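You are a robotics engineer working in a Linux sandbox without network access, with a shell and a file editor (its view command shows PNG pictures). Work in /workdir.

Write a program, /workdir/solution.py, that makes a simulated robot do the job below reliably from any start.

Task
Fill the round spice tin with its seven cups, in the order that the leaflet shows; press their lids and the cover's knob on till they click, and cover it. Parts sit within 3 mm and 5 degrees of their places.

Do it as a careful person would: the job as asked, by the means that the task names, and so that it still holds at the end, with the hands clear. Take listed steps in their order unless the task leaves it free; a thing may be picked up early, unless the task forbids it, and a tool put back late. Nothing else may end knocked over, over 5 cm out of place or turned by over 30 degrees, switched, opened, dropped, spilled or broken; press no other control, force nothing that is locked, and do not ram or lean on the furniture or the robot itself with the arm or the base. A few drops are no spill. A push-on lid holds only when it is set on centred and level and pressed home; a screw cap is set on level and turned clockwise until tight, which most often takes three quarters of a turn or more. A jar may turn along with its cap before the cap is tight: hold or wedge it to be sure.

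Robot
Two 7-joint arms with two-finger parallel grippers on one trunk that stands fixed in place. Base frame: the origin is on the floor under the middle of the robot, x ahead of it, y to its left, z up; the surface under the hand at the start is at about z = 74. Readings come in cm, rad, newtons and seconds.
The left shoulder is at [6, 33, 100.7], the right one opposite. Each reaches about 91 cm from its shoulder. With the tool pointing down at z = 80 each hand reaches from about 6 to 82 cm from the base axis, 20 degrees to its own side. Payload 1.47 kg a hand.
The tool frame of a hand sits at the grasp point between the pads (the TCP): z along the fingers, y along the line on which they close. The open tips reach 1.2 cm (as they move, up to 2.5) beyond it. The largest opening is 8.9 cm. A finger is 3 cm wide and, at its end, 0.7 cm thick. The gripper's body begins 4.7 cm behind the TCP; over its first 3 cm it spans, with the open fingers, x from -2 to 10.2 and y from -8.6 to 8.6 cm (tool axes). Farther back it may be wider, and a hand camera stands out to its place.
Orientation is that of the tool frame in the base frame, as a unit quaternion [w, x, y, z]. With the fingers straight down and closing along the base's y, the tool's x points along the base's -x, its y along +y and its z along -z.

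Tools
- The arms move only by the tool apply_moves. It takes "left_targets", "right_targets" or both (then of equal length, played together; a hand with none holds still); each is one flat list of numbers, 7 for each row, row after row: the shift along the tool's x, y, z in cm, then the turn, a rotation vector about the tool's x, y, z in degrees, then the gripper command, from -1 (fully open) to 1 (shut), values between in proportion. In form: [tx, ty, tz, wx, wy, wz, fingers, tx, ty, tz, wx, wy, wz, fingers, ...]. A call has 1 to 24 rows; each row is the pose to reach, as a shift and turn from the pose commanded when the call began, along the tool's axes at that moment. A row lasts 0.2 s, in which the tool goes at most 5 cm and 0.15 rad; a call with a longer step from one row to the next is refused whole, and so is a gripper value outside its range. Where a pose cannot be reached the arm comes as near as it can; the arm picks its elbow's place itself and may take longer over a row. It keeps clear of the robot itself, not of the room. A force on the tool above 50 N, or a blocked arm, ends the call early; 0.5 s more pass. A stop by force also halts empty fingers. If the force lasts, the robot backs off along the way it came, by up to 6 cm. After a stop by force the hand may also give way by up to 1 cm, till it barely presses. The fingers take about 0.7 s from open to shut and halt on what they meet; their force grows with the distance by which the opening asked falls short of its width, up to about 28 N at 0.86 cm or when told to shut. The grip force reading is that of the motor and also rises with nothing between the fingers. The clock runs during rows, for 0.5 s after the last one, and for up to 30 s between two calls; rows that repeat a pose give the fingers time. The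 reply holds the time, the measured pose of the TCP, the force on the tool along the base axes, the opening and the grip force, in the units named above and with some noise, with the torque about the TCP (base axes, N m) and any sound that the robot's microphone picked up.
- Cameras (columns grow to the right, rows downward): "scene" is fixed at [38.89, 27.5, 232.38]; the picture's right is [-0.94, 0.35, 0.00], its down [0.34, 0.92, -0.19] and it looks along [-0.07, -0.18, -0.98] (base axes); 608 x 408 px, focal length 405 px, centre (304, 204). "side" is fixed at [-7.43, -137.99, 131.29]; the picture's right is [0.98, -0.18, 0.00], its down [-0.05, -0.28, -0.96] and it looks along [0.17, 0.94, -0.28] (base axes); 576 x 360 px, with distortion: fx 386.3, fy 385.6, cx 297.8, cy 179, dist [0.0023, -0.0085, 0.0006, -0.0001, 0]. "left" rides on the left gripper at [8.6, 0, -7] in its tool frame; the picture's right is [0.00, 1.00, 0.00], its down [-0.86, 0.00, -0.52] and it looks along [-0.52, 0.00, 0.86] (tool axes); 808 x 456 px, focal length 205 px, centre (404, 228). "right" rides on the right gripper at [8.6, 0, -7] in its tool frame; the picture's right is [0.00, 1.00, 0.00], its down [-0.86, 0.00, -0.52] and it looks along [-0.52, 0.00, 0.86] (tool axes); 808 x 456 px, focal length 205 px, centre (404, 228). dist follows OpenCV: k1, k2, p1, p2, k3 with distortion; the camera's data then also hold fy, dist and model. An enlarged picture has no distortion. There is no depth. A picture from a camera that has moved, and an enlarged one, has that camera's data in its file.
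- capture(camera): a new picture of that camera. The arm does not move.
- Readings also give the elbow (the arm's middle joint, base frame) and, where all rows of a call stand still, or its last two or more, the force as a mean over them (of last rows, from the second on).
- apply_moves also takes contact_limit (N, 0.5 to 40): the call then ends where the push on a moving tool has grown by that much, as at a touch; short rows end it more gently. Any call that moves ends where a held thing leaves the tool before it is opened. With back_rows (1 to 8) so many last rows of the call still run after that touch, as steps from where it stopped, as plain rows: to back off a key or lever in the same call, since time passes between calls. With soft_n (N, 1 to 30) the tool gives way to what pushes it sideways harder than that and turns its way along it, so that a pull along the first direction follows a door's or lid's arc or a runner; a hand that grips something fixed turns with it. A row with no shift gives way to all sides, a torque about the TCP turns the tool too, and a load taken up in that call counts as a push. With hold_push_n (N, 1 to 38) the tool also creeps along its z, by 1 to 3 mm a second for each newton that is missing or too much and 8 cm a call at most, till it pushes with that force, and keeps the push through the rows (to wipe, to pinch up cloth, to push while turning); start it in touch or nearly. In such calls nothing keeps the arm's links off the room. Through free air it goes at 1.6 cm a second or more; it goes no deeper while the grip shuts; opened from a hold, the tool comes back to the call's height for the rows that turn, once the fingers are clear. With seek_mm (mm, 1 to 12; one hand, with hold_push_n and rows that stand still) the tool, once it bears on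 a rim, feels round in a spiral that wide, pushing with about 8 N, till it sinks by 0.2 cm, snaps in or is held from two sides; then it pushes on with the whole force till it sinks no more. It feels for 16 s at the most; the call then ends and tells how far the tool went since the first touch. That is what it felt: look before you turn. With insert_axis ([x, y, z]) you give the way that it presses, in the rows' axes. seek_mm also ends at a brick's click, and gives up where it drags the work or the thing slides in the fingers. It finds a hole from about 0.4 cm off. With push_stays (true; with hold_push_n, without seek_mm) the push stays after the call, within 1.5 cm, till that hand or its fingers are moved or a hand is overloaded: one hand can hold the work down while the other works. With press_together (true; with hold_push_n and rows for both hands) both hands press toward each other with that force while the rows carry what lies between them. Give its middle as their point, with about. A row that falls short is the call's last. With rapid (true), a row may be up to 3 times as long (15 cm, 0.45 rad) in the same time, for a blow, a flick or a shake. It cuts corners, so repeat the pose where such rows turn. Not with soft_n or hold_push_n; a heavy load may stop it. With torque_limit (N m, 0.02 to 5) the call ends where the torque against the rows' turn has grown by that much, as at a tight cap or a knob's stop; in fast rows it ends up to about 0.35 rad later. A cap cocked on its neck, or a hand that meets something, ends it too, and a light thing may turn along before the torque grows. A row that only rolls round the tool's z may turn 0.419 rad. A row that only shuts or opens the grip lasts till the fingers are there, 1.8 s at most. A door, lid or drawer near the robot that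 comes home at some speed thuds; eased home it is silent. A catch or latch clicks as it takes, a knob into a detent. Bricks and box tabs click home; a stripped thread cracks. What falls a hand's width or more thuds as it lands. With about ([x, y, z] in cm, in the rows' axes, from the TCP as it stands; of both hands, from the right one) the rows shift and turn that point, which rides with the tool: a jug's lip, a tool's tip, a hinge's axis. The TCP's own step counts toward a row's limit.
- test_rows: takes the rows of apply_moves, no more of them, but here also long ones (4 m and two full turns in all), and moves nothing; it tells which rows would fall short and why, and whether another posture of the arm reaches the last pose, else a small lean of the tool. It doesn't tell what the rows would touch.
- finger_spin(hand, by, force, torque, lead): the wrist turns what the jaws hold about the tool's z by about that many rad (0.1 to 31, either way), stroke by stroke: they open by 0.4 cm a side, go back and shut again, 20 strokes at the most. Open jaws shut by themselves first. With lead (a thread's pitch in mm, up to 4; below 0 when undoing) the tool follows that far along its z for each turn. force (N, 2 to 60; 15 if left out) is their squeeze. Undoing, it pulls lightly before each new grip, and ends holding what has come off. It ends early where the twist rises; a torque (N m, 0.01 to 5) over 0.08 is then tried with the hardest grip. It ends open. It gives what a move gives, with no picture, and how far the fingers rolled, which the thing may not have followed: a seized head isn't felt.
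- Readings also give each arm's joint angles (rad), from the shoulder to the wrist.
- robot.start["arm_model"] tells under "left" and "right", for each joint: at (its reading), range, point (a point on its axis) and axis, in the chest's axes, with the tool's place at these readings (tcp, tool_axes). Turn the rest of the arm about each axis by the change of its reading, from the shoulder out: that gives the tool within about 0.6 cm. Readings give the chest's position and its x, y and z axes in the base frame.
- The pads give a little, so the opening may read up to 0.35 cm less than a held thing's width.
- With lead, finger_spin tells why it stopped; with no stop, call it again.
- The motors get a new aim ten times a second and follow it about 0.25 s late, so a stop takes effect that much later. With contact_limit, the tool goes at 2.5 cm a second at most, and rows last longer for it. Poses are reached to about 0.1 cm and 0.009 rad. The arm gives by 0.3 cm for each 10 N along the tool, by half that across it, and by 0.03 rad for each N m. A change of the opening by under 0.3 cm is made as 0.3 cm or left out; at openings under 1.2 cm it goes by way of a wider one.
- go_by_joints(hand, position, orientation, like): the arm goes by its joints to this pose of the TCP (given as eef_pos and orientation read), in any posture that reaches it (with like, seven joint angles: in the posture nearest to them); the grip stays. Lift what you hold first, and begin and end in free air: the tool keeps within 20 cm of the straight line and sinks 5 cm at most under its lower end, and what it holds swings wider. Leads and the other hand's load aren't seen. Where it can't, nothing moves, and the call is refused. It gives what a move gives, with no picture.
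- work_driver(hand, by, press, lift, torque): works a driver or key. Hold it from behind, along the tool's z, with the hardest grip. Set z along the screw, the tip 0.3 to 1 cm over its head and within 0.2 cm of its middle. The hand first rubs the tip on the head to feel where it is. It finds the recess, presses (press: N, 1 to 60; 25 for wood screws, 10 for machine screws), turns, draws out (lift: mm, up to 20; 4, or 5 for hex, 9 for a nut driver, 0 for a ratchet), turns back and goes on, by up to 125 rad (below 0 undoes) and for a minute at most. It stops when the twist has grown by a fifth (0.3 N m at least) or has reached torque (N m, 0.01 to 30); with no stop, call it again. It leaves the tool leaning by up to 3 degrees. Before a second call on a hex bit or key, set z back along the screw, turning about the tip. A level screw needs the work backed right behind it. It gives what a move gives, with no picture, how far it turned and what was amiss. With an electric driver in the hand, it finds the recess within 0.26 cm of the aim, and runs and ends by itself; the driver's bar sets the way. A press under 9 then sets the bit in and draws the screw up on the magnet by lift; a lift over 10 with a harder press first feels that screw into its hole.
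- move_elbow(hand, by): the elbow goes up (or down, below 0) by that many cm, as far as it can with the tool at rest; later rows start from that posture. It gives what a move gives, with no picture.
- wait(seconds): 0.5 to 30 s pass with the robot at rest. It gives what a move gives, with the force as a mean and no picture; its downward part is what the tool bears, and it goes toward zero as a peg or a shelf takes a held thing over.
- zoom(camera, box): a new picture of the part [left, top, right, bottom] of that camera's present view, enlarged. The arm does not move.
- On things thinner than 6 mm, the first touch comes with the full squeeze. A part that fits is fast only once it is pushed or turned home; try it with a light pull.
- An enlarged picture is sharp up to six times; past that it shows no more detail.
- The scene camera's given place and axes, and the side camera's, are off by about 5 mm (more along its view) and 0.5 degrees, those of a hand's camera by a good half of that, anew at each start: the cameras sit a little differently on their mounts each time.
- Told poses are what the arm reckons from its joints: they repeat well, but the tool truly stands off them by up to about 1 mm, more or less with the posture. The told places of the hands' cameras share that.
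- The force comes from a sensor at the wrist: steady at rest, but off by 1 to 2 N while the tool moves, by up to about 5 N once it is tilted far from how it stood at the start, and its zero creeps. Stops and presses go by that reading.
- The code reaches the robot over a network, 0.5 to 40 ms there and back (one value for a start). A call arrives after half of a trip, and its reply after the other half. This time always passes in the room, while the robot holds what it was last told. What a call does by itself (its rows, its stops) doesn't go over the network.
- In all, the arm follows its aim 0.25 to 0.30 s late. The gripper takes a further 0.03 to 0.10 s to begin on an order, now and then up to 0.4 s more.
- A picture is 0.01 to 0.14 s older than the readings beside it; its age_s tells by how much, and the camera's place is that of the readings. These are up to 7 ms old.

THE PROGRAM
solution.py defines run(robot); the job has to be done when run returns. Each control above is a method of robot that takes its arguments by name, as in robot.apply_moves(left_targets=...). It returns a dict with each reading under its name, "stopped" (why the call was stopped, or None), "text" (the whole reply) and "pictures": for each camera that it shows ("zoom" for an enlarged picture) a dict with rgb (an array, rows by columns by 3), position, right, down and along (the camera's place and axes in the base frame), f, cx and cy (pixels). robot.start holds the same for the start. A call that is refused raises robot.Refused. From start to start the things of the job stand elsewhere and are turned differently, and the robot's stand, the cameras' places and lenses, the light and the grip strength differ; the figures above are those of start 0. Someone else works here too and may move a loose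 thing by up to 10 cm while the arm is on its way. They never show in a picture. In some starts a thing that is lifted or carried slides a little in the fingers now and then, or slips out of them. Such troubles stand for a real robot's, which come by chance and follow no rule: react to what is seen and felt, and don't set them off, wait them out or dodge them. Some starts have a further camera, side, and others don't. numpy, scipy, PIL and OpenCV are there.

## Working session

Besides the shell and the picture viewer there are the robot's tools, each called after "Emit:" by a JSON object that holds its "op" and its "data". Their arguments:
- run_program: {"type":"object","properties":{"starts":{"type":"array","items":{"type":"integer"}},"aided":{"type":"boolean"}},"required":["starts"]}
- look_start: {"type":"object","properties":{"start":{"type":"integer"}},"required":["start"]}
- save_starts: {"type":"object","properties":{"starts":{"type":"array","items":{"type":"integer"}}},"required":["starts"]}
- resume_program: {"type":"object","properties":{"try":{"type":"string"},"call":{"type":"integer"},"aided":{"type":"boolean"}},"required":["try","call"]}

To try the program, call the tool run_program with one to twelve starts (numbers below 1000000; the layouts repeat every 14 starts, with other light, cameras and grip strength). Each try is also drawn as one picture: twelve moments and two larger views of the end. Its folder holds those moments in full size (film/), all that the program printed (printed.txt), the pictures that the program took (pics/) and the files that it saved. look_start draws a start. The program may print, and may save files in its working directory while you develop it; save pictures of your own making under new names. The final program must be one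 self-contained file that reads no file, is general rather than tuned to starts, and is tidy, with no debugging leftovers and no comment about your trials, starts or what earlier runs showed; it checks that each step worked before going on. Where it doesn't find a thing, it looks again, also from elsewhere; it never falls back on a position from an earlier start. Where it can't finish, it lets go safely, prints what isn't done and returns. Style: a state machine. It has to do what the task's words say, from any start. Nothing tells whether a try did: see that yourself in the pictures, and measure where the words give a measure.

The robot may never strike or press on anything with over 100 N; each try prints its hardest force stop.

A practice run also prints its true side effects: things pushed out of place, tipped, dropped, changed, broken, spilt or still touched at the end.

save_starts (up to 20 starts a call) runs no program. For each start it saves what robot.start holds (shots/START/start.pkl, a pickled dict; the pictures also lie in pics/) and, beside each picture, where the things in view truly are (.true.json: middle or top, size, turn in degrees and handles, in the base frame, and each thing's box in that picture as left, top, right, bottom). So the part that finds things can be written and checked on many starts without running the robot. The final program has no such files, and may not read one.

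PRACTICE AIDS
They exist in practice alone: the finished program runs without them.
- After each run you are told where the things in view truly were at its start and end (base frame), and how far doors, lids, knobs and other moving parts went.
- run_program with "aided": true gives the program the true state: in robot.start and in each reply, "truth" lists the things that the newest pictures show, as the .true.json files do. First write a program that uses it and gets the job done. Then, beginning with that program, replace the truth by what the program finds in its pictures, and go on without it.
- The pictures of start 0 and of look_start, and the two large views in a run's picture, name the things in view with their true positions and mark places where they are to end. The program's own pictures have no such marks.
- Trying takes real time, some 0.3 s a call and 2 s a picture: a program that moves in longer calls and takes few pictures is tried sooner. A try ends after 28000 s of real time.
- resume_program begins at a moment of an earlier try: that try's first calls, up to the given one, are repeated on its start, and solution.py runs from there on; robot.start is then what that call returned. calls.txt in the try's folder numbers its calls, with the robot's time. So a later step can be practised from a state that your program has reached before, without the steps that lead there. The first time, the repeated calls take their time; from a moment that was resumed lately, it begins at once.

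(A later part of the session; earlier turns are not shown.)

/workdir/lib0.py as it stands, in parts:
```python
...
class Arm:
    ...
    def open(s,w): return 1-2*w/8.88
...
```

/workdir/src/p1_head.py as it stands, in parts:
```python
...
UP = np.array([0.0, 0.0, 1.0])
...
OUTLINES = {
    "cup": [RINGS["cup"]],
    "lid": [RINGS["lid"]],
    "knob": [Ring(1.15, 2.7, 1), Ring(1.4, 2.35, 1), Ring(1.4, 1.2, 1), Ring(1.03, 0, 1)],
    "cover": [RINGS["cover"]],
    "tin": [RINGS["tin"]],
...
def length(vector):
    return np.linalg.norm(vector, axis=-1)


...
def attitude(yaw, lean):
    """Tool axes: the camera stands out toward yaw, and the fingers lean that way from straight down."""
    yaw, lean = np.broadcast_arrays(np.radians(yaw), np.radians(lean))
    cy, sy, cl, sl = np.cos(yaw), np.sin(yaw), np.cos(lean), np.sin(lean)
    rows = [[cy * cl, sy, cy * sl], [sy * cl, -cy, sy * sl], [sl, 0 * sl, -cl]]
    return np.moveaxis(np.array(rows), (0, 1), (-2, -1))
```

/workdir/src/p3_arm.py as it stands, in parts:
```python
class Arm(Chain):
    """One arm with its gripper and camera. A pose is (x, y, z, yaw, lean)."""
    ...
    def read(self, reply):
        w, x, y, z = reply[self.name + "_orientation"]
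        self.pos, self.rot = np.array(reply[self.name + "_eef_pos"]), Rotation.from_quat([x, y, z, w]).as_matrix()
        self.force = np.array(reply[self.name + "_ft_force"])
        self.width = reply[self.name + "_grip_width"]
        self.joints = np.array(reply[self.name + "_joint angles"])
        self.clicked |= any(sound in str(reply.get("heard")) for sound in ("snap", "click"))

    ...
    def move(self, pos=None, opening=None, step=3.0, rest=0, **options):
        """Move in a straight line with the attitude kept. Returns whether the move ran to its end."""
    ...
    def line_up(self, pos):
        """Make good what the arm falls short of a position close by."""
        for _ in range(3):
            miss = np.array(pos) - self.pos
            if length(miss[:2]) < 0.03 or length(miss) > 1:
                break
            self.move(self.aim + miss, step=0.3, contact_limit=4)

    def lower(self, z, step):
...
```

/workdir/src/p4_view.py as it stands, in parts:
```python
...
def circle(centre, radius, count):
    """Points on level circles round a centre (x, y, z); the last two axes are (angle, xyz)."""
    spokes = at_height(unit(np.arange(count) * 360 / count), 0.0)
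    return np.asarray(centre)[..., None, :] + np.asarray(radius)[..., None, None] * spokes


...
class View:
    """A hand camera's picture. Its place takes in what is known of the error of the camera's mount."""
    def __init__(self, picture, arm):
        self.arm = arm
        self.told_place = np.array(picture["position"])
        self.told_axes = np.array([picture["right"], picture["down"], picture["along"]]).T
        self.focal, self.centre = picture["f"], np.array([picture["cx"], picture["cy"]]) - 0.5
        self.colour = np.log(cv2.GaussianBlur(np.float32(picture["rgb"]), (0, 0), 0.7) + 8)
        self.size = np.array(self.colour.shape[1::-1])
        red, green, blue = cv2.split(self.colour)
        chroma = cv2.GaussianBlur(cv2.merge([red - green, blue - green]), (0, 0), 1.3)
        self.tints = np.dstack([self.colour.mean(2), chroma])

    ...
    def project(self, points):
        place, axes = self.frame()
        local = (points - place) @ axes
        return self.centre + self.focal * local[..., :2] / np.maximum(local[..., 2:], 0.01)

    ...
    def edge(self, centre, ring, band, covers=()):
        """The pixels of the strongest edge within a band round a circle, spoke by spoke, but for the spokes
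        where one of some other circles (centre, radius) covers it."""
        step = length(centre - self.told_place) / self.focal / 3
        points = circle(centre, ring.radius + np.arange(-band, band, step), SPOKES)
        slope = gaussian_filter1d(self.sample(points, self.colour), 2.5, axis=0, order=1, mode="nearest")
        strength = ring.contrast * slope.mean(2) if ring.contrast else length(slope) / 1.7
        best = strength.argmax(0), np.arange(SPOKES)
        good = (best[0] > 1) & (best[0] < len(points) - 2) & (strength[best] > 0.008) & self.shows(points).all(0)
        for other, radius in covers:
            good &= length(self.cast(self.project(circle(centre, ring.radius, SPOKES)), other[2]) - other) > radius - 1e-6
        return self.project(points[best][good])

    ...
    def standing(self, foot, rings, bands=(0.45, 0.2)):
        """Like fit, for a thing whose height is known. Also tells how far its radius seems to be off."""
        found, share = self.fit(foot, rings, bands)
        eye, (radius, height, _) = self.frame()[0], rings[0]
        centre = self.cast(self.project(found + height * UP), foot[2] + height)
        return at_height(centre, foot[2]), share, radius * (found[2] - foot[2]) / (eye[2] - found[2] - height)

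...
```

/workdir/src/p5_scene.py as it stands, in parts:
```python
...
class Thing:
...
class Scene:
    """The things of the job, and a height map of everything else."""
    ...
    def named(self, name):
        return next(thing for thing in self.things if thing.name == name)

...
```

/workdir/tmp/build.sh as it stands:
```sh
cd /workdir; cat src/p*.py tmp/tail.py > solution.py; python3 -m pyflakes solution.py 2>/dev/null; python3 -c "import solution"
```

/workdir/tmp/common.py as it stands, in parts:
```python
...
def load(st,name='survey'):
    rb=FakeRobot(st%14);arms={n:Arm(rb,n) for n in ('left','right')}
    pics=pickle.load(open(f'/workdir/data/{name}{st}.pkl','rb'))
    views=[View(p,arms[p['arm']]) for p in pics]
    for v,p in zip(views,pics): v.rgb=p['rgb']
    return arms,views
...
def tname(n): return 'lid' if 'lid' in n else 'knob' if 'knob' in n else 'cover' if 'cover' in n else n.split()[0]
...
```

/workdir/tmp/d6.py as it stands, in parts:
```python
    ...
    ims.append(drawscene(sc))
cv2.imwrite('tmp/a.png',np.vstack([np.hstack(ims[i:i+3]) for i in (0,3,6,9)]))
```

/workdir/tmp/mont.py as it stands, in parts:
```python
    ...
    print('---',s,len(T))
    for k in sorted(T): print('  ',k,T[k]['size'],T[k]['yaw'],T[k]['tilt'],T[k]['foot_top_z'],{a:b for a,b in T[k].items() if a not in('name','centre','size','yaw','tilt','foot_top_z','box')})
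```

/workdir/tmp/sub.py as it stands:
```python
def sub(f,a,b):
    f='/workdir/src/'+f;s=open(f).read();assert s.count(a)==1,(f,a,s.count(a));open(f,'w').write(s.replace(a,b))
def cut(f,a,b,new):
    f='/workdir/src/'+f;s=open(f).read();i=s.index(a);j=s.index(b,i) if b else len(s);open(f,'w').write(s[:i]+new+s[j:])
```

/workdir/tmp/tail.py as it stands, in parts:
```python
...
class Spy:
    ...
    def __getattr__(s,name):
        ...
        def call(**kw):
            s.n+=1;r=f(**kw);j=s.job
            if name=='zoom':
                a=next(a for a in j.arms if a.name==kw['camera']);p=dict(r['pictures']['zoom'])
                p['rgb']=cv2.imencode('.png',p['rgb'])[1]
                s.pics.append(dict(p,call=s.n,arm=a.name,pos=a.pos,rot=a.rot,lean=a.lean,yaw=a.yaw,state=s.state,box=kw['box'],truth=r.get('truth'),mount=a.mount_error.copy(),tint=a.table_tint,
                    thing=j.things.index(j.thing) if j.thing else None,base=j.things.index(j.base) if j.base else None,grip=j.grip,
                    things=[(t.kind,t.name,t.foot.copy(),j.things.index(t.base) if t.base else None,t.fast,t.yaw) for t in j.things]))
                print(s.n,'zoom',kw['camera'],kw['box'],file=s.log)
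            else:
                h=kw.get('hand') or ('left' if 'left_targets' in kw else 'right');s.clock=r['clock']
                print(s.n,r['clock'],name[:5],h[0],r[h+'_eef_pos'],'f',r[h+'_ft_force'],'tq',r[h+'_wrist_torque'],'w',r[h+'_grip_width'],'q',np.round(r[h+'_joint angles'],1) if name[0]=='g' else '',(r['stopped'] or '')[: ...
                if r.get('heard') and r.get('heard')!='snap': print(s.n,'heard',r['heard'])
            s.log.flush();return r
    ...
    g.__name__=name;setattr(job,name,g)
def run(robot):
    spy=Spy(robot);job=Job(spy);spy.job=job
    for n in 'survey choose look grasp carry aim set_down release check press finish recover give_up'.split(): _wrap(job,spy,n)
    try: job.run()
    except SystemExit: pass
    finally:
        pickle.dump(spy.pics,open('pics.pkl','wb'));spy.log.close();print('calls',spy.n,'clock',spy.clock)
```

```bash
cd /workdir; cat >> tmp/common.py <<'E'
class FA:
    pass
def runpics(d):
    d=glob.glob(f'/workdir/runs/{d}')[0];P=pickle.load(open(d+'/pics.pkl','rb'))
    return P
def mkview(p):
    a=FA();a.mount_error=p['mount'];a.table_tint=p['tint'];q=dict(p,rgb=cv2.imdecode(p['rgb'],1));v=View(q,a);v.rgb=q['rgb'];return v
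def mkscene(p):
    T=[Thing(k,n,f.copy(),None,fa,y) for k,n,f,b,fa,y in p['things']]
    for t,x in zip(T,p['things']): t.base=None if x[3] is None else T[x[3]]
    sc=Scene.__new__(Scene);sc.things=T;sc.tin,sc.cover=sc.named('tin'),sc.named('cover');return sc
def canvas(v,k=1,gain=1.3): return cv2.resize(np.uint8(np.clip(v.rgb[...,::-1]*gain,0,255)),None,fx=k,fy=k,interpolation=cv2.INTER_CUBIC)
def dots(im,px,col,k=1):
    for u,w in px:
        if abs(u)<5000 and abs(w)<5000: cv2.circle(im,(int((u+.5)*k*8-4),int((w+.5)*k*8-4)),8,col,-1,cv2.LINE_AA,3)
def drawfit(im,v,foot,rings,k=1,band=.2):
    cov=[(foot+r.height*UP,r.radius) for r in rings]
    for r in rings:
        dots(im,v.project(circle(foot+r.height*UP,r.radius,24)),(0,255,0),k);dots(im,v.edge(foot+r.height*UP,r,band,cov),(0,0,255),k)
def label(im,s): cv2.putText(im,str(s),(3,14),0,.5,(0,255,255),1);return im
def sheet(ims,cols,out='tmp/a.png',w=None):
    if w: ims=[cv2.resize(i,(w,int(i.shape[0]*w/i.shape[1])),interpolation=cv2.INTER_AREA) for i in ims]
    H=max(i.shape[0] for i in ims);W=max(i.shape[1] for i in ims);ims=[np.pad(i,((0,H-i.shape[0]),(0,W-i.shape[1]),(0,0))) for i in ims]
    while len(ims)%cols: ims.append(ims[0]*0)
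    cv2.imwrite(out,np.vstack([np.hstack(ims[i:i+cols]) for i in range(0,len(ims),cols)]))
def truefoot(p,t):
    c=[x for x in p['truth'] or [] if tname(x['name'])==t.name]
    if not c: return None
    x=min(c,key=lambda x:length(np.array(x['centre'][:2])-t.xy));return np.r_[x['centre'][:2],x['foot_top_z'][0]]
E
sed -n '/== choose/,$p' runs/011_start0/log.txt | cut -c1-190; cat > tmp/e1.py <<'E'
exec(open('tmp/common.py').read())
P=runpics('011*');ims=[]
for p in P[14:]:
    v=mkview(p);sc=mkscene(p);im=canvas(v)
    if p['state']=='aim' and p['box'][1]==0:
        print(v.standing(sc.tin.foot,OUTLINES['tin'],(.8,.3)),sc.tin.foot,sc.tin.yaw)
        drawfit(im,v,sc.tin.foot,OUTLINES['tin'],band=.8)
    ims.append(label(im,(p['call'],p['state'])))
sheet(ims[-6:],2)
E
python3 tmp/e1.py
```

```text
== choose None None
== look turmeric [49.73  9.32 74.  ]
42 65.3 go_by r [45.77, -21.77, 99.76] f [-0.3, -0.3, 0.0] tq [0.03, -0.04, 0.0] w 8.88 q [-1.  -0.5  1.1  2.2  0.5  1.3 -1.7]   
43 67.1 go_by r [32.31, -31.34, 104.58] f [0.0, 0.0, -0.3] tq [-0.01, 0.01, 0.0] w 8.88 q [-0.8 -0.9  0.5  2.4  0.4  1.6 -0.8]   
44 68.1 go_by r [27.99, -32.99, 106.03] f [-0.2, 0.0, 0.2] tq [-0.01, -0.02, -0.01] w 8.88 q [-1.  -1.1  0.5  2.4  0.4  1.8 -0.6]   
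45 69.5 go_by l [40.9, 23.61, 98.27] f [-0.1, 0.1, -0.1] tq [-0.01, -0.02, -0.01] w 8.88 q [-0.7 -0.6  0.8  2.3  0.4  1.3 -0.4]   
46 71.2 go_by l [48.1, 11.76, 92.22] f [0.0, 0.1, 0.0] tq [0.0, -0.01, 0.0] w 8.88 q [-1.3 -0.4  1.6  2.1  0.5  1.1 -0.4]   
47 72.1 go_by l [48.86, 9.78, 91.33] f [-0.1, 0.0, -0.1] tq [0.0, -0.02, 0.0] w 8.88 q [-1.4 -0.5  1.8  2.   0.5  1.1 -0.4]   
48 zoom left [107, 0, 701, 335]
== grasp turmeric [49.77  9.26 74.  ]
49 73.5 apply l [49.79, 9.32, 91.32] f [0.0, 0.1, 0.1] tq [-0.02, -0.01, 0.01] w 5.68 q    
50 78.2 apply l [49.76, 9.26, 85.06] f [-0.1, -0.1, 0.2] tq [0.02, -0.02, 0.0] w 5.68 q    
51 83.0 apply l [49.78, 9.24, 78.77] f [-0.2, 0.0, 0.1] tq [0.01, -0.03, 0.01] w 5.68 q    
52 zoom left [244, 140, 564, 320]
53 83.8 apply l [49.75, 9.25, 78.89] f [-0.2, -0.1, 0.0] tq [0.02, -0.02, 0.0] w 5.68 q    
54 84.5 apply l [49.74, 9.15, 78.8] f [-0.1, 0.0, 0.1] tq [0.0, -0.01, -0.01] w 5.68 q    
55 85.3 apply l [49.69, 9.28, 78.79] f [-0.2, -0.1, 0.0] tq [0.03, -0.02, 0.0] w 5.68 q    
56 86.8 apply l [49.66, 9.21, 78.81] f [-0.1, -0.1, 0.2] tq [0.01, 0.02, 0.0] w 4.55 q    
57 89.9 apply l [49.7, 9.22, 85.1] f [-0.2, -0.1, -0.4] tq [0.03, -0.01, 0.0] w 4.55 q    
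58 93.1 apply l [49.69, 9.24, 91.38] f [-0.2, -0.1, -0.7] tq [0.02, -0.02, -0.01] w 4.55 q    
== carry turmeric [49.73  9.2  74.  ]
59 94.7 go_by l [61.97, 3.47, 91.25] f [-0.1, 0.1, -0.7] tq [0.0, -0.01, 0.0] w 4.55 q [-2.2 -0.7  2.5  1.3  0.5  1.2 -0.2]   
60 95.6 go_by l [64.11, 2.57, 91.33] f [0.0, -0.1, -1.0] tq [0.02, 0.0, -0.01] w 4.55 q [-2.2 -0.8  2.4  1.2  0.5  1.3 -0.3]   
== aim turmeric [49.73  9.2  74.  ]
61 zoom left [107, 0, 701, 335]
62 zoom left [244, 140, 564, 320]
== set_down turmeric [49.73  9.2  74.  ]
63 96.6 apply l [65.0, 2.42, 91.33] f [0.1, -0.2, -0.6] tq [0.03, 0.01, 0.0] w 4.55 q    
64 100.5 apply l [64.95, 2.48, 86.33] f [-0.1, -0.3, -0.6] tq [0.04, -0.01, 0.0] w 4.55 q    
65 104.5 apply l [64.98, 2.36, 81.32] f [0.1, 0.1, -0.5] tq [0.0, 0.0, 0.0] w 4.55 q    
66 105.2 apply l [65.0, 2.47, 81.3] f [-0.1, 0.0, -0.5] tq [0.01, -0.01, -0.01] w 4.55 q    
67 106.0 apply l [65.0, 2.47, 81.16] f [0.0, 0.0, -0.7] tq [0.0, 0.01, 0.0] w 4.55 q    
68 106.7 apply l [64.98, 2.38, 81.28] f [0.0, -0.2, -0.7] tq [0.02, 0.0, 0.0] w 4.55 q    
69 111.3 apply l [65.05, 2.35, 79.26] f [0.1, -0.2, 0.0] tq [0.04, -0.04, -0.01] w 4.55 q  stopped in row 20 (left hand): the force on the tool changed by as much as   
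70 112.5 apply l [65.05, 2.35, 79.26] f [-0.2, 0.0, 0.5] tq [0.03, -0.03, 0.0] w 4.55 q  stopped in row 3 (left hand): the force on the tool changed by as much as w  
== release turmeric [49.73  9.2  74.  ]
71 113.8 apply l [64.99, 2.37, 79.2] f [-0.1, -0.3, -0.1] tq [0.05, -0.01, 0.0] w 5.24 q    
72 117.0 apply l [65.05, 2.44, 85.3] f [-0.1, 0.0, 0.0] tq [0.01, -0.02, 0.0] w 5.24 q    
73 120.1 apply l [65.04, 2.48, 91.37] f [0.0, -0.2, -0.1] tq [0.05, 0.0, 0.0] w 5.24 q    
74 120.9 apply l [64.12, 2.81, 91.34] f [0.0, -0.2, 0.2] tq [0.04, 0.0, 0.0] w 5.24 q    
== check turmeric [65.07  2.27 74.4 ]
75 zoom left [107, 0, 701, 335]
== choose turmeric [65.04  2.45 74.4 ]
== look mustard [48.1  -7.62 74.  ]
76 123.4 go_by l [47.4, -6.88, 91.33] f [-0.4, -0.5, 0.0] tq [0.06, -0.02, 0.0] w 5.24 q [-1.6 -0.6  2.2  1.7  0.5  1.2 -0.5]   
77 zoom left [107, 0, 701, 335]
== grasp mustard [48.08 -7.64 74.  ]
78 124.8 apply l [48.09, -7.57, 91.26] f [0.0, -0.2, 0.1] tq [0.04, 0.01, 0.0] w 5.75 q    
79 129.6 apply l [48.13, -7.63, 85.06] f [-0.1, -0.3, 0.0] tq [0.06, -0.02, -0.01] w 5.75 q    
80 134.3 apply l [48.09, -7.64, 78.8] f [-0.1, 0.0, 0.0] tq [0.02, -0.01, -0.01] w 5.75 q    
81 zoom left [244, 140, 564, 320]
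82 135.1 apply l [48.0, -7.59, 78.82] f [0.0, -0.3, 0.1] tq [0.06, 0.01, 0.0] w 5.75 q    
83 136.8 apply l [48.01, -7.58, 78.84] f [0.0, -0.5, 0.3] tq [0.07, 0.0, 0.0] w 4.53 q    
84 140.0 apply l [47.99, -7.58, 85.13] f [-0.1, -0.2, -0.8] tq [0.05, 0.0, -0.01] w 4.53 q    
85 143.1 apply l [47.97, -7.52, 91.31] f [0.1, -0.3, -0.8] tq [0.05, 0.02, 0.0] w 4.53 q    
== carry mustard [48.02 -7.59 74.  ]
86 145.1 go_by l [67.68, 3.27, 91.28] f [0.0, -0.4, -0.9] tq [0.06, 0.01, -0.01] w 4.53 q [-2.4 -1.   2.5  0.9  0.5  1.4  0.6]   
87 146.0 go_by l [69.49, 4.81, 91.27] f [-0.3, -0.4, -0.7] tq [0.06, -0.04, 0.02] w 4.53 q [-2.5 -1.   2.5  0.7  0.5  1.5  0.7]   
== aim mustard [48.02 -7.59 74.  ]
88 zoom left [107, 0, 701, 335]
!! the tin is not to be seen where it was
== recover mustard [48.02 -7.59 74.  ]
(array([65.02,  2.33, 74.  ]), np.float64(0.5694444444444444), np.float64(0.05642114538883004)) [65.01  2.15 74.  ] -1.24740812376116
(array([64.89,  2.45, 74.  ]), np.float64(0.2638888888888889), np.float64(0.2700028383518743)) [65.02  2.33 74.  ] -0.9394400492456189
```

View /workdir/tmp/a.png

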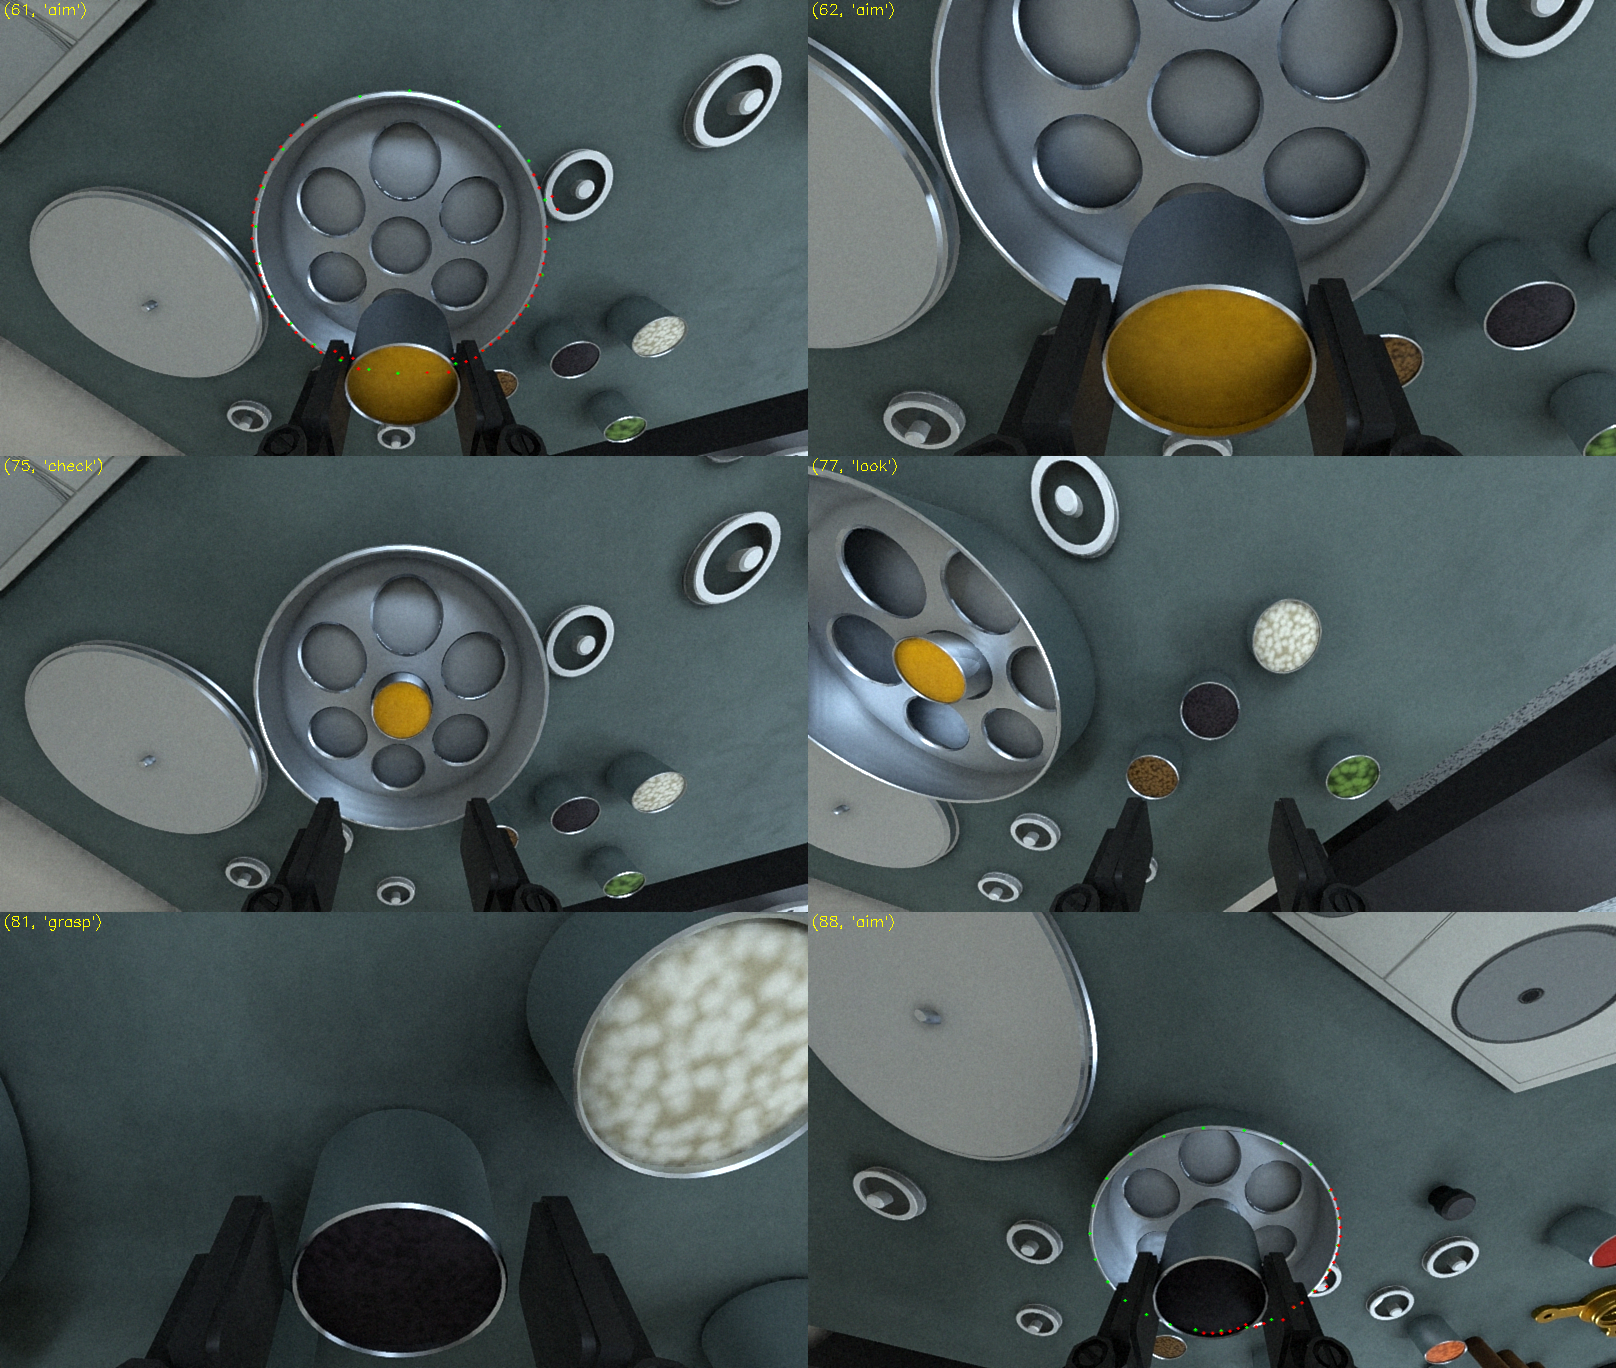

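```bash
cd /workdir; python3 - <<'E'
exec(open('/workdir/tmp/sub.py').read())
sub('p4_view.py','> radius - 1e-6','> radius - 0.005')
sub('p4_view.py','''self.told_axes = np.array([picture["right"], picture["down"], picture["along"]]).T''','''self.told_axes = Rotation.from_matrix(np.array([picture["right"], picture["down"], picture["along"]]).T).as_matrix()''')
sub('p3_arm.py','''        for _ in range(3):
            miss = np.array(pos) - self.pos
            if length(miss[:2]) < 0.03 or length(miss) > 1:
                break
            self.move(self.aim + miss, step=0.3, contact_limit=4)
''','''        self.move(pos, step=0.3, contact_limit=4)
''')
E
sed -i "s/r\[h+'_eef_pos'\],'f'/r[h+'_eef_pos'],'f'/" tmp/tail.py
python3 - <<'E'
s=open('/workdir/tmp/tail.py').read()
s=s.replace("def run(robot):","""_settle=Arm.settle
def settle(self,reply):
    a=self.aim;r=_settle(self,reply);print('      miss',self.pos-a,Rotation.from_matrix(self.rot@attitude(self.yaw,self.lean).T).as_rotvec(degrees=True),file=self.robot.log);return r
Arm.settle=settle
def run(robot):""")
open('/workdir/tmp/tail.py','w').write(s)
E
sh tmp/build.sh; python3 tmp/e1.py; python3 -c "
import pickle;p=pickle.load(open('/workdir/runs/011_start0/pics.pkl','rb'))[15];print({k:p[k] for k in ('position','right','down','along','f','cx','cy','pos')})"
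```

```text
(array([65.03,  2.33, 74.  ]), np.float64(0.7777777777777778), np.float64(0.05750651938558352)) [65.01  2.15 74.  ] -1.24740812376116
(array([65.05,  2.32, 74.  ]), np.float64(0.7222222222222222), np.float64(0.09663267634044023)) [65.02  2.33 74.  ] -0.9394400492456189
{'position': array([57.44,  5.2 , 85.76]), 'right': array([-0.473 , -0.8811, -0.0026]), 'down': array([-0.7542,  0.4034,  0.5181]), 'along': array([-0.4554,  0.2471, -0.8553]), 'f': 516.8, 'cx': 404.0, 'cy': 222.9, 'pos': array([49.78,  9.24, 78.77])}
```

Emit:
{"op": "run_program", "data": {"starts": [0,3,5], "aided": true}}

```text
start 0: the program ran to its end; ended at 142 s after 81 calls; force stops 0; side effects: none; picture: runs/012_start0/film.png
truly, at the start (base frame, cm): turmeric cup middle [49.8, 9.3, 76.0], turned 69.0 degrees; chilli powder cup middle [79.5, -31.6, 76.0], turned 130.0 degrees; urad dal cup middle [47.4, -14.9, 76.0], turned -18.0 degrees; mustard seed cup middle [48.1, -7.6, 76.0], turned 92.0 degrees; masoor dal cup middle [61.7, -30.0, 76.0], turned 100.0 degrees; cardamom cup middle [34.7, -10.8, 76.0], turned -34.0 degrees; cumin cup middle [48.3, 0.2, 76.0], turned 101.0 degrees; big steel cover middle [71.0, 25.7, 75.2], turned 87.0 degrees; window cup lid middle [53.9, 17.6, 75.0], turned -72.0 degrees; window cup lid middle [41.6, 15.5, 75.0], turned 76.0 degrees; window cup lid middle [53.8, 30.5, 75.0], turned 179.0 degrees; window cup lid middle [91.5, -23.9, 75.0], turned -48.0 degrees; window cup lid middle [63.1, -22.3, 75.0], turned -81.0 degrees; window cup lid middle [71.2, -23.0, 75.0], turned -25.0 degrees; window cup lid middle [62.6, -11.9, 75.0], turned -179.0 degrees; black cover knob middle [76.0, -16.4, 75.4], turned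 -174.0 degrees
truly, at the end (base frame, cm): turmeric cup middle [65.1, 2.3, 76.4], turned 70.0 degrees; chilli powder cup middle [79.5, -31.6, 76.0], turned 130.0 degrees; urad dal cup middle [47.4, -14.9, 76.0], turned -18.0 degrees; mustard seed cup middle [47.0, -9.3, 76.0], turned 98.0 degrees; masoor dal cup middle [61.7, -30.0, 76.0], turned 100.0 degrees; cardamom cup middle [34.7, -10.8, 76.0], turned -34.0 degrees; cumin cup middle [48.3, 0.2, 76.0], turned 101.0 degrees; big steel cover middle [71.0, 25.7, 75.2], turned 87.0 degrees; window cup lid middle [53.9, 17.6, 75.0], turned -72.0 degrees; window cup lid middle [41.6, 15.5, 75.0], turned 76.0 degrees; window cup lid middle [53.8, 30.5, 75.0], turned 179.0 degrees; window cup lid middle [91.5, -23.9, 75.0], turned -48.0 degrees; window cup lid middle [63.1, -22.3, 75.0], turned -81.0 degrees; window cup lid middle [71.2, -23.0, 75.0], turned -25.0 degrees; window cup lid middle [62.6, -11.9, 75.0], turned -179.0 degrees; black cover knob middle [76.0, -16.4, 75.4], turned -174.0 degrees
[call 81] In grasp: the hand was stopped on its way up.
calls 81 clock 141.7

start 3: the program ran to its end; ended at 7 s after 3 calls; force stops 0; side effects: none; picture: runs/012_start3/film.png
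truly, at the start (base frame, cm): turmeric cup middle [78.1, -28.3, 76.0], turned -154.0 degrees; chilli powder cup middle [62.4, -8.1, 76.0], turned 109.0 degrees; urad dal cup middle [49.5, -20.4, 76.0], turned -18.0 degrees; mustard seed cup middle [38.1, 9.8, 76.0], turned -6.0 degrees; masoor dal cup middle [50.9, -27.7, 76.0], turned -88.0 degrees; cardamom cup middle [65.2, -28.2, 76.0], turned 77.0 degrees; cumin cup middle [37.1, -26.8, 76.0], turned -112.0 degrees; big steel cover middle [64.4, 30.3, 75.2], turned 90.0 degrees; window cup lid middle [49.2, 26.2, 75.0], turned 112.0 degrees; window cup lid middle [36.2, 22.8, 75.0], turned 180.0 degrees; window cup lid middle [32.3, 31.9, 75.0], turned -89.0 degrees; window cup lid middle [42.9, -8.3, 75.0], turned 150.0 degrees; window cup lid middle [51.6, -11.3, 75.0], turned -78.0 degrees; window cup lid middle [71.5, -8.8, 75.0], turned 66.0 degrees; window cup lid middle [68.8, -20.9, 75.0], turned -177.0 degrees; black cover knob middle [43.4, -34.6, 75.4], turned -126.0 degrees
truly, at the end (base frame, cm): turmeric cup middle [78.1, -28.3, 76.0], turned -154.0 degrees; chilli powder cup middle [62.4, -8.1, 76.0], turned 109.0 degrees; urad dal cup middle [49.5, -20.4, 76.0], turned -18.0 degrees; mustard seed cup middle [38.1, 9.8, 76.0], turned -6.0 degrees; masoor dal cup middle [50.9, -27.7, 76.0], turned -88.0 degrees; cardamom cup middle [65.2, -28.2, 76.0], turned 77.0 degrees; cumin cup middle [37.1, -26.8, 76.0], turned -112.0 degrees; big steel cover middle [64.4, 30.3, 75.2], turned 90.0 degrees; window cup lid middle [49.2, 26.2, 75.0], turned 112.0 degrees; window cup lid middle [36.2, 22.8, 75.0], turned 180.0 degrees; window cup lid middle [32.3, 31.9, 75.0], turned -89.0 degrees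; window cup lid middle [42.9, -8.3, 75.0], turned 150.0 degrees; window cup lid middle [51.6, -11.3, 75.0], turned -78.0 degrees; window cup lid middle [71.5, -8.8, 75.0], turned 66.0 degrees; window cup lid middle [68.8, -20.9, 75.0], turned -177.0 degrees; black cover knob middle [43.4, -34.6, 75.4], turned -126.0 degrees
[call 3] In survey: no clear way for the right arm.
calls 3 clock 6.5

start 5: the program ran to its end; ended at 306 s after 177 calls; force stops 0; side effects: none; picture: runs/012_start5/film.png
truly, at the start (base frame, cm): turmeric cup middle [74.2, -14.3, 76.0], turned 116.0 degrees; chilli powder cup middle [82.8, -17.7, 76.0], turned -45.0 degrees; urad dal cup middle [35.4, -9.5, 76.0], turned 133.0 degrees; mustard seed cup middle [45.3, 9.5, 76.0], turned 100.0 degrees; masoor dal cup middle [37.2, 3.4, 76.0], turned 143.0 degrees; cardamom cup middle [58.4, 3.6, 76.0], turned 78.0 degrees; cumin cup middle [55.2, -16.7, 76.0], turned 155.0 degrees; big steel cover middle [67.7, 39.2, 75.2], turned 89.0 degrees; window cup lid middle [62.0, 57.4, 75.0], turned 138.0 degrees; window cup lid middle [50.9, 34.2, 75.0], turned 92.0 degrees; window cup lid middle [34.8, 43.0, 75.0], turned -1.0 degrees; window cup lid middle [73.7, -0.6, 75.0], turned -31.0 degrees; window cup lid middle [44.7, -15.1, 75.0], turned 92.0 degrees; window cup lid middle [47.2, -0.9, 75.0], turned 37.0 degrees; window cup lid middle [55.8, -8.6, 75.0], turned 113.0 degrees; black cover knob middle [76.8, 9.9, 75.4], turned 19.0 degrees
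truly, at the end (base frame, cm): turmeric cup middle [60.3, 17.8, 76.4], turned 144.0 degrees; chilli powder cup middle [76.1, -10.8, 76.0], turned -39.0 degrees; urad dal cup middle [65.4, 14.6, 76.4], turned 151.0 degrees; mustard seed cup middle [65.8, 20.8, 76.4], turned 154.0 degrees; masoor dal cup middle [37.2, 3.4, 76.0], turned 143.0 degrees; cardamom cup middle [58.4, 3.6, 76.0], turned 78.0 degrees; cumin cup middle [55.2, -16.7, 76.0], turned 155.0 degrees; big steel cover middle [67.7, 39.2, 75.2], turned 89.0 degrees; window cup lid middle [62.0, 57.4, 75.0], turned 138.0 degrees; window cup lid middle [50.9, 34.2, 75.0], turned 92.0 degrees; window cup lid middle [34.8, 43.0, 75.0], turned -1.0 degrees; window cup lid middle [73.7, -0.6, 75.0], turned -31.0 degrees; window cup lid middle [44.7, -15.1, 75.0], turned 92.0 degrees; window cup lid middle [47.2, -0.9, 75.0], turned 37.0 degrees; window cup lid middle [55.8, -8.6, 75.0], turned 113.0 degrees; black cover knob middle [76.8, 9.9, 75.4], turned 19.0 degrees
177 heard thud
[call 177] In carry: the right arm was stopped on its way: stopped (right hand): the held thing left the tool; the commanded pose is now the measured one.
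calls 177 clock 305.5
```

```bash
cd /workdir; tail -22 runs/012_start0/log.txt | cut -c1-200; echo; tail -22 runs/012_start5/log.txt | cut -c1-200; cat runs/012_start3/log.txt | cut -c1-200; python3 - <<'E'
import pickle
for st in range(14):
    s=pickle.load(open(f'/workdir/shots/{st}/start.pkl','rb'));print(st,s['left_eef_pos'],s['right_eef_pos'],s['left_joint angles'][6],s['right_joint angles'][6])
E
```

```text
== look mustard [48.06 -7.64 74.  ]
72 123.8 go_by l [47.45, -6.85, 91.37] f [-0.2, -0.2, 0.0] tq [0.03, -0.02, 0.0] w 5.24 q [-1.6 -0.6  2.2  1.7  0.5  1.2 -0.5]   
      miss [0.02 0.01 0.05] [ 0.   -0.26  0.07]
73 zoom left [107, 0, 701, 335]
== grasp mustard [48.02 -7.63 74.  ]
74 125.2 apply l [47.96, -7.63, 91.24] f [0.0, -0.2, 0.1] tq [0.04, 0.0, 0.0] w 5.63 q    
      miss [-0.06  0.   -0.08] [ 0.16 -0.2   0.07]
75 130.0 apply l [48.0, -7.6, 85.06] f [0.0, -0.2, 0.0] tq [0.05, 0.02, 0.0] w 5.63 q    
      miss [-0.02  0.03 -0.01] [ 0.16 -0.2   0.07]
76 134.8 apply l [48.03, -7.6, 78.82] f [-0.1, -0.2, 0.0] tq [0.04, -0.01, 0.0] w 5.63 q    
      miss [0.01 0.03 0.  ] [ 0.21 -0.1  -0.03]
77 zoom left [244, 140, 564, 320]
78 135.6 apply l [48.07, -7.52, 78.85] f [0.1, -0.3, -0.1] tq [0.06, 0.02, 0.0] w 5.63 q    
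      miss [0.04 0.   0.03] [ 0.05 -0.15 -0.03]
79 137.1 apply l [48.07, -7.52, 78.86] f [0.1, -0.4, 0.2] tq [0.06, 0.02, 0.0] w 4.55 q    
      miss [0.04 0.   0.04] [ 0.05 -0.15 -0.03]
80 140.3 apply l [48.03, -7.56, 85.13] f [0.0, -0.3, -0.8] tq [0.05, 0.02, 0.0] w 4.55 q    
      miss [ 0.   -0.04  0.06] [ 0.05 -0.15 -0.03]
81 141.7 apply l [48.0, -7.59, 87.64] f [-0.1, -0.3, 0.0] tq [0.05, -0.01, 0.0] w 0.0 q  stopped in row 6 (left hand): the held thing left the tool; the commanded p  
      miss [-0.03 -0.07 -3.68] [ 0.   -0.26 -0.03]
!! the hand was stopped on its way up
== recover mustard [48.03 -7.52 74.  ]

168 zoom right [107, 0, 701, 335]
== grasp chilli [ 82.73 -17.66  74.  ]
169 285.6 apply r [82.03, -17.8, 91.21] f [-0.3, 0.1, 0.2] tq [-0.02, -0.03, -0.02] w 5.72 q    
      miss [ 0.   -0.    0.01] [ 0.18  0.1  -0.04]
170 290.4 apply r [82.01, -17.75, 84.91] f [-0.1, -0.1, 0.2] tq [0.02, -0.01, 0.0] w 5.72 q    
      miss [-0.02  0.05 -0.04] [ 0.18  0.1  -0.04]
171 295.1 apply r [82.05, -17.76, 78.71] f [-0.2, 0.1, 0.2] tq [-0.02, -0.01, -0.02] w 5.72 q    
      miss [0.02 0.04 0.01] [ 0.18  0.1  -0.04]
172 zoom right [244, 140, 564, 320]
173 296.0 apply r [82.05, -17.77, 78.75] f [0.2, -0.1, 0.3] tq [0.01, 0.04, 0.0] w 5.72 q    
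      miss [0.01 0.02 0.05] [ 0.18  0.1  -0.04]
174 297.4 apply r [82.04, -17.75, 78.75] f [0.0, -0.1, 0.4] tq [0.02, 0.03, 0.0] w 4.52 q    
      miss [0.   0.04 0.05] [ 0.08 -0.03 -0.06]
175 300.6 apply r [82.03, -17.81, 85.01] f [-0.1, -0.1, -0.5] tq [0.01, 0.01, -0.01] w 4.52 q    
      miss [-0.01 -0.02  0.06] [ 0.08 -0.03 -0.06]
176 303.8 apply r [82.04, -17.76, 91.18] f [-0.1, 0.1, -0.6] tq [-0.01, 0.01, -0.02] w 4.52 q    
      miss [ 0.    0.03 -0.02] [ 0.08 -0.03 -0.06]
== carry chilli [ 82.74 -17.65  74.  ]
177 305.5 go_by r [71.71, -12.99, 91.64] f [-0.1, 0.0, 0.1] tq [0.01, 0.0, -0.02] w 0.0 q [-2.3 -0.7  2.4  1.5  0.7  0.9 -0.5] stopped (right hand): the held thing left the tool; the commanded pose is
      miss [ 1.48 -0.2   0.44] [-0.1  -0.56 -0.85]
!! the right arm was stopped on its way: stopped (right hand): the held thing left the tool; the commanded pose is now the measured one
== recover chilli [ 82.74 -17.65  74.  ]
== survey None None
1 2.6 go_by l [43.62, 15.42, 101.53] f [0.4, 0.1, 0.1] tq [0.0, 0.05, 0.01] w 8.88 q [-0.6 -0.4  0.9  2.1  0.3  1.3 -2.8]   
      miss [ 0.   -0.   -0.02] [ 0.12 -0.11 -0.08]
2 5.3 go_by l [32.71, 30.09, 104.87] f [0.4, -0.5, -0.2] tq [0.07, 0.04, -0.01] w 8.88 q [-0.7 -0.9  0.5  2.4  0.4  1.6 -1.1]   
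      miss [-0.01  0.02 -0.02] [-0.11  0.04  0.01]
3 6.5 go_by l [28.0, 33.03, 105.97] f [0.4, -0.3, 0.1] tq [0.05, 0.06, -0.01] w 8.88 q [-1.  -1.1  0.5  2.4  0.4  1.7 -0.6]   
      miss [ 0.    0.03 -0.03] [-0.11 -0.34  0.  ]
!! no clear way for the right arm
== recover None None
0 [37.86, 10.07, 109.22] [43.12, -16.8, 106.77] -2.492 -2.562
1 [44.11, 13.85, 101.53] [44.85, -36.18, 100.71] -2.625 -2.606
2 [44.68, 11.86, 102.52] [40.48, -22.48, 105.41] -2.621 -2.541
3 [44.1, 14.17, 101.33] [40.38, -32.03, 109.18] -2.604 -2.494
4 [42.13, 19.12, 106.58] [45.07, -10.09, 103.87] -2.71 -2.618
5 [39.15, 24.7, 109.53] [44.91, -11.16, 100.69] -2.543 -2.628
6 [43.31, 31.27, 102.04] [45.23, -9.9, 100.26] -2.386 -2.613
7 [43.0, 17.12, 102.42] [42.43, -18.38, 108.33] -2.512 -2.321
8 [37.48, 11.19, 109.02] [42.31, -18.75, 106.6] -2.464 -2.555
9 [42.01, 33.05, 105.42] [37.95, -9.59, 108.18] 2.145 -2.457
10 [41.13, 21.23, 103.52] [45.27, -9.61, 105.04] -2.269 -2.609
11 [42.9, 17.45, 106.2] [42.88, -17.39, 102.93] -2.623 -2.553
12 [43.92, 14.54, 104.92] [42.36, -18.67, 107.6] -2.625 -2.316
13 [39.21, 24.55, 109.26] [43.49, -15.8, 105.17] -2.499 -2.562
```

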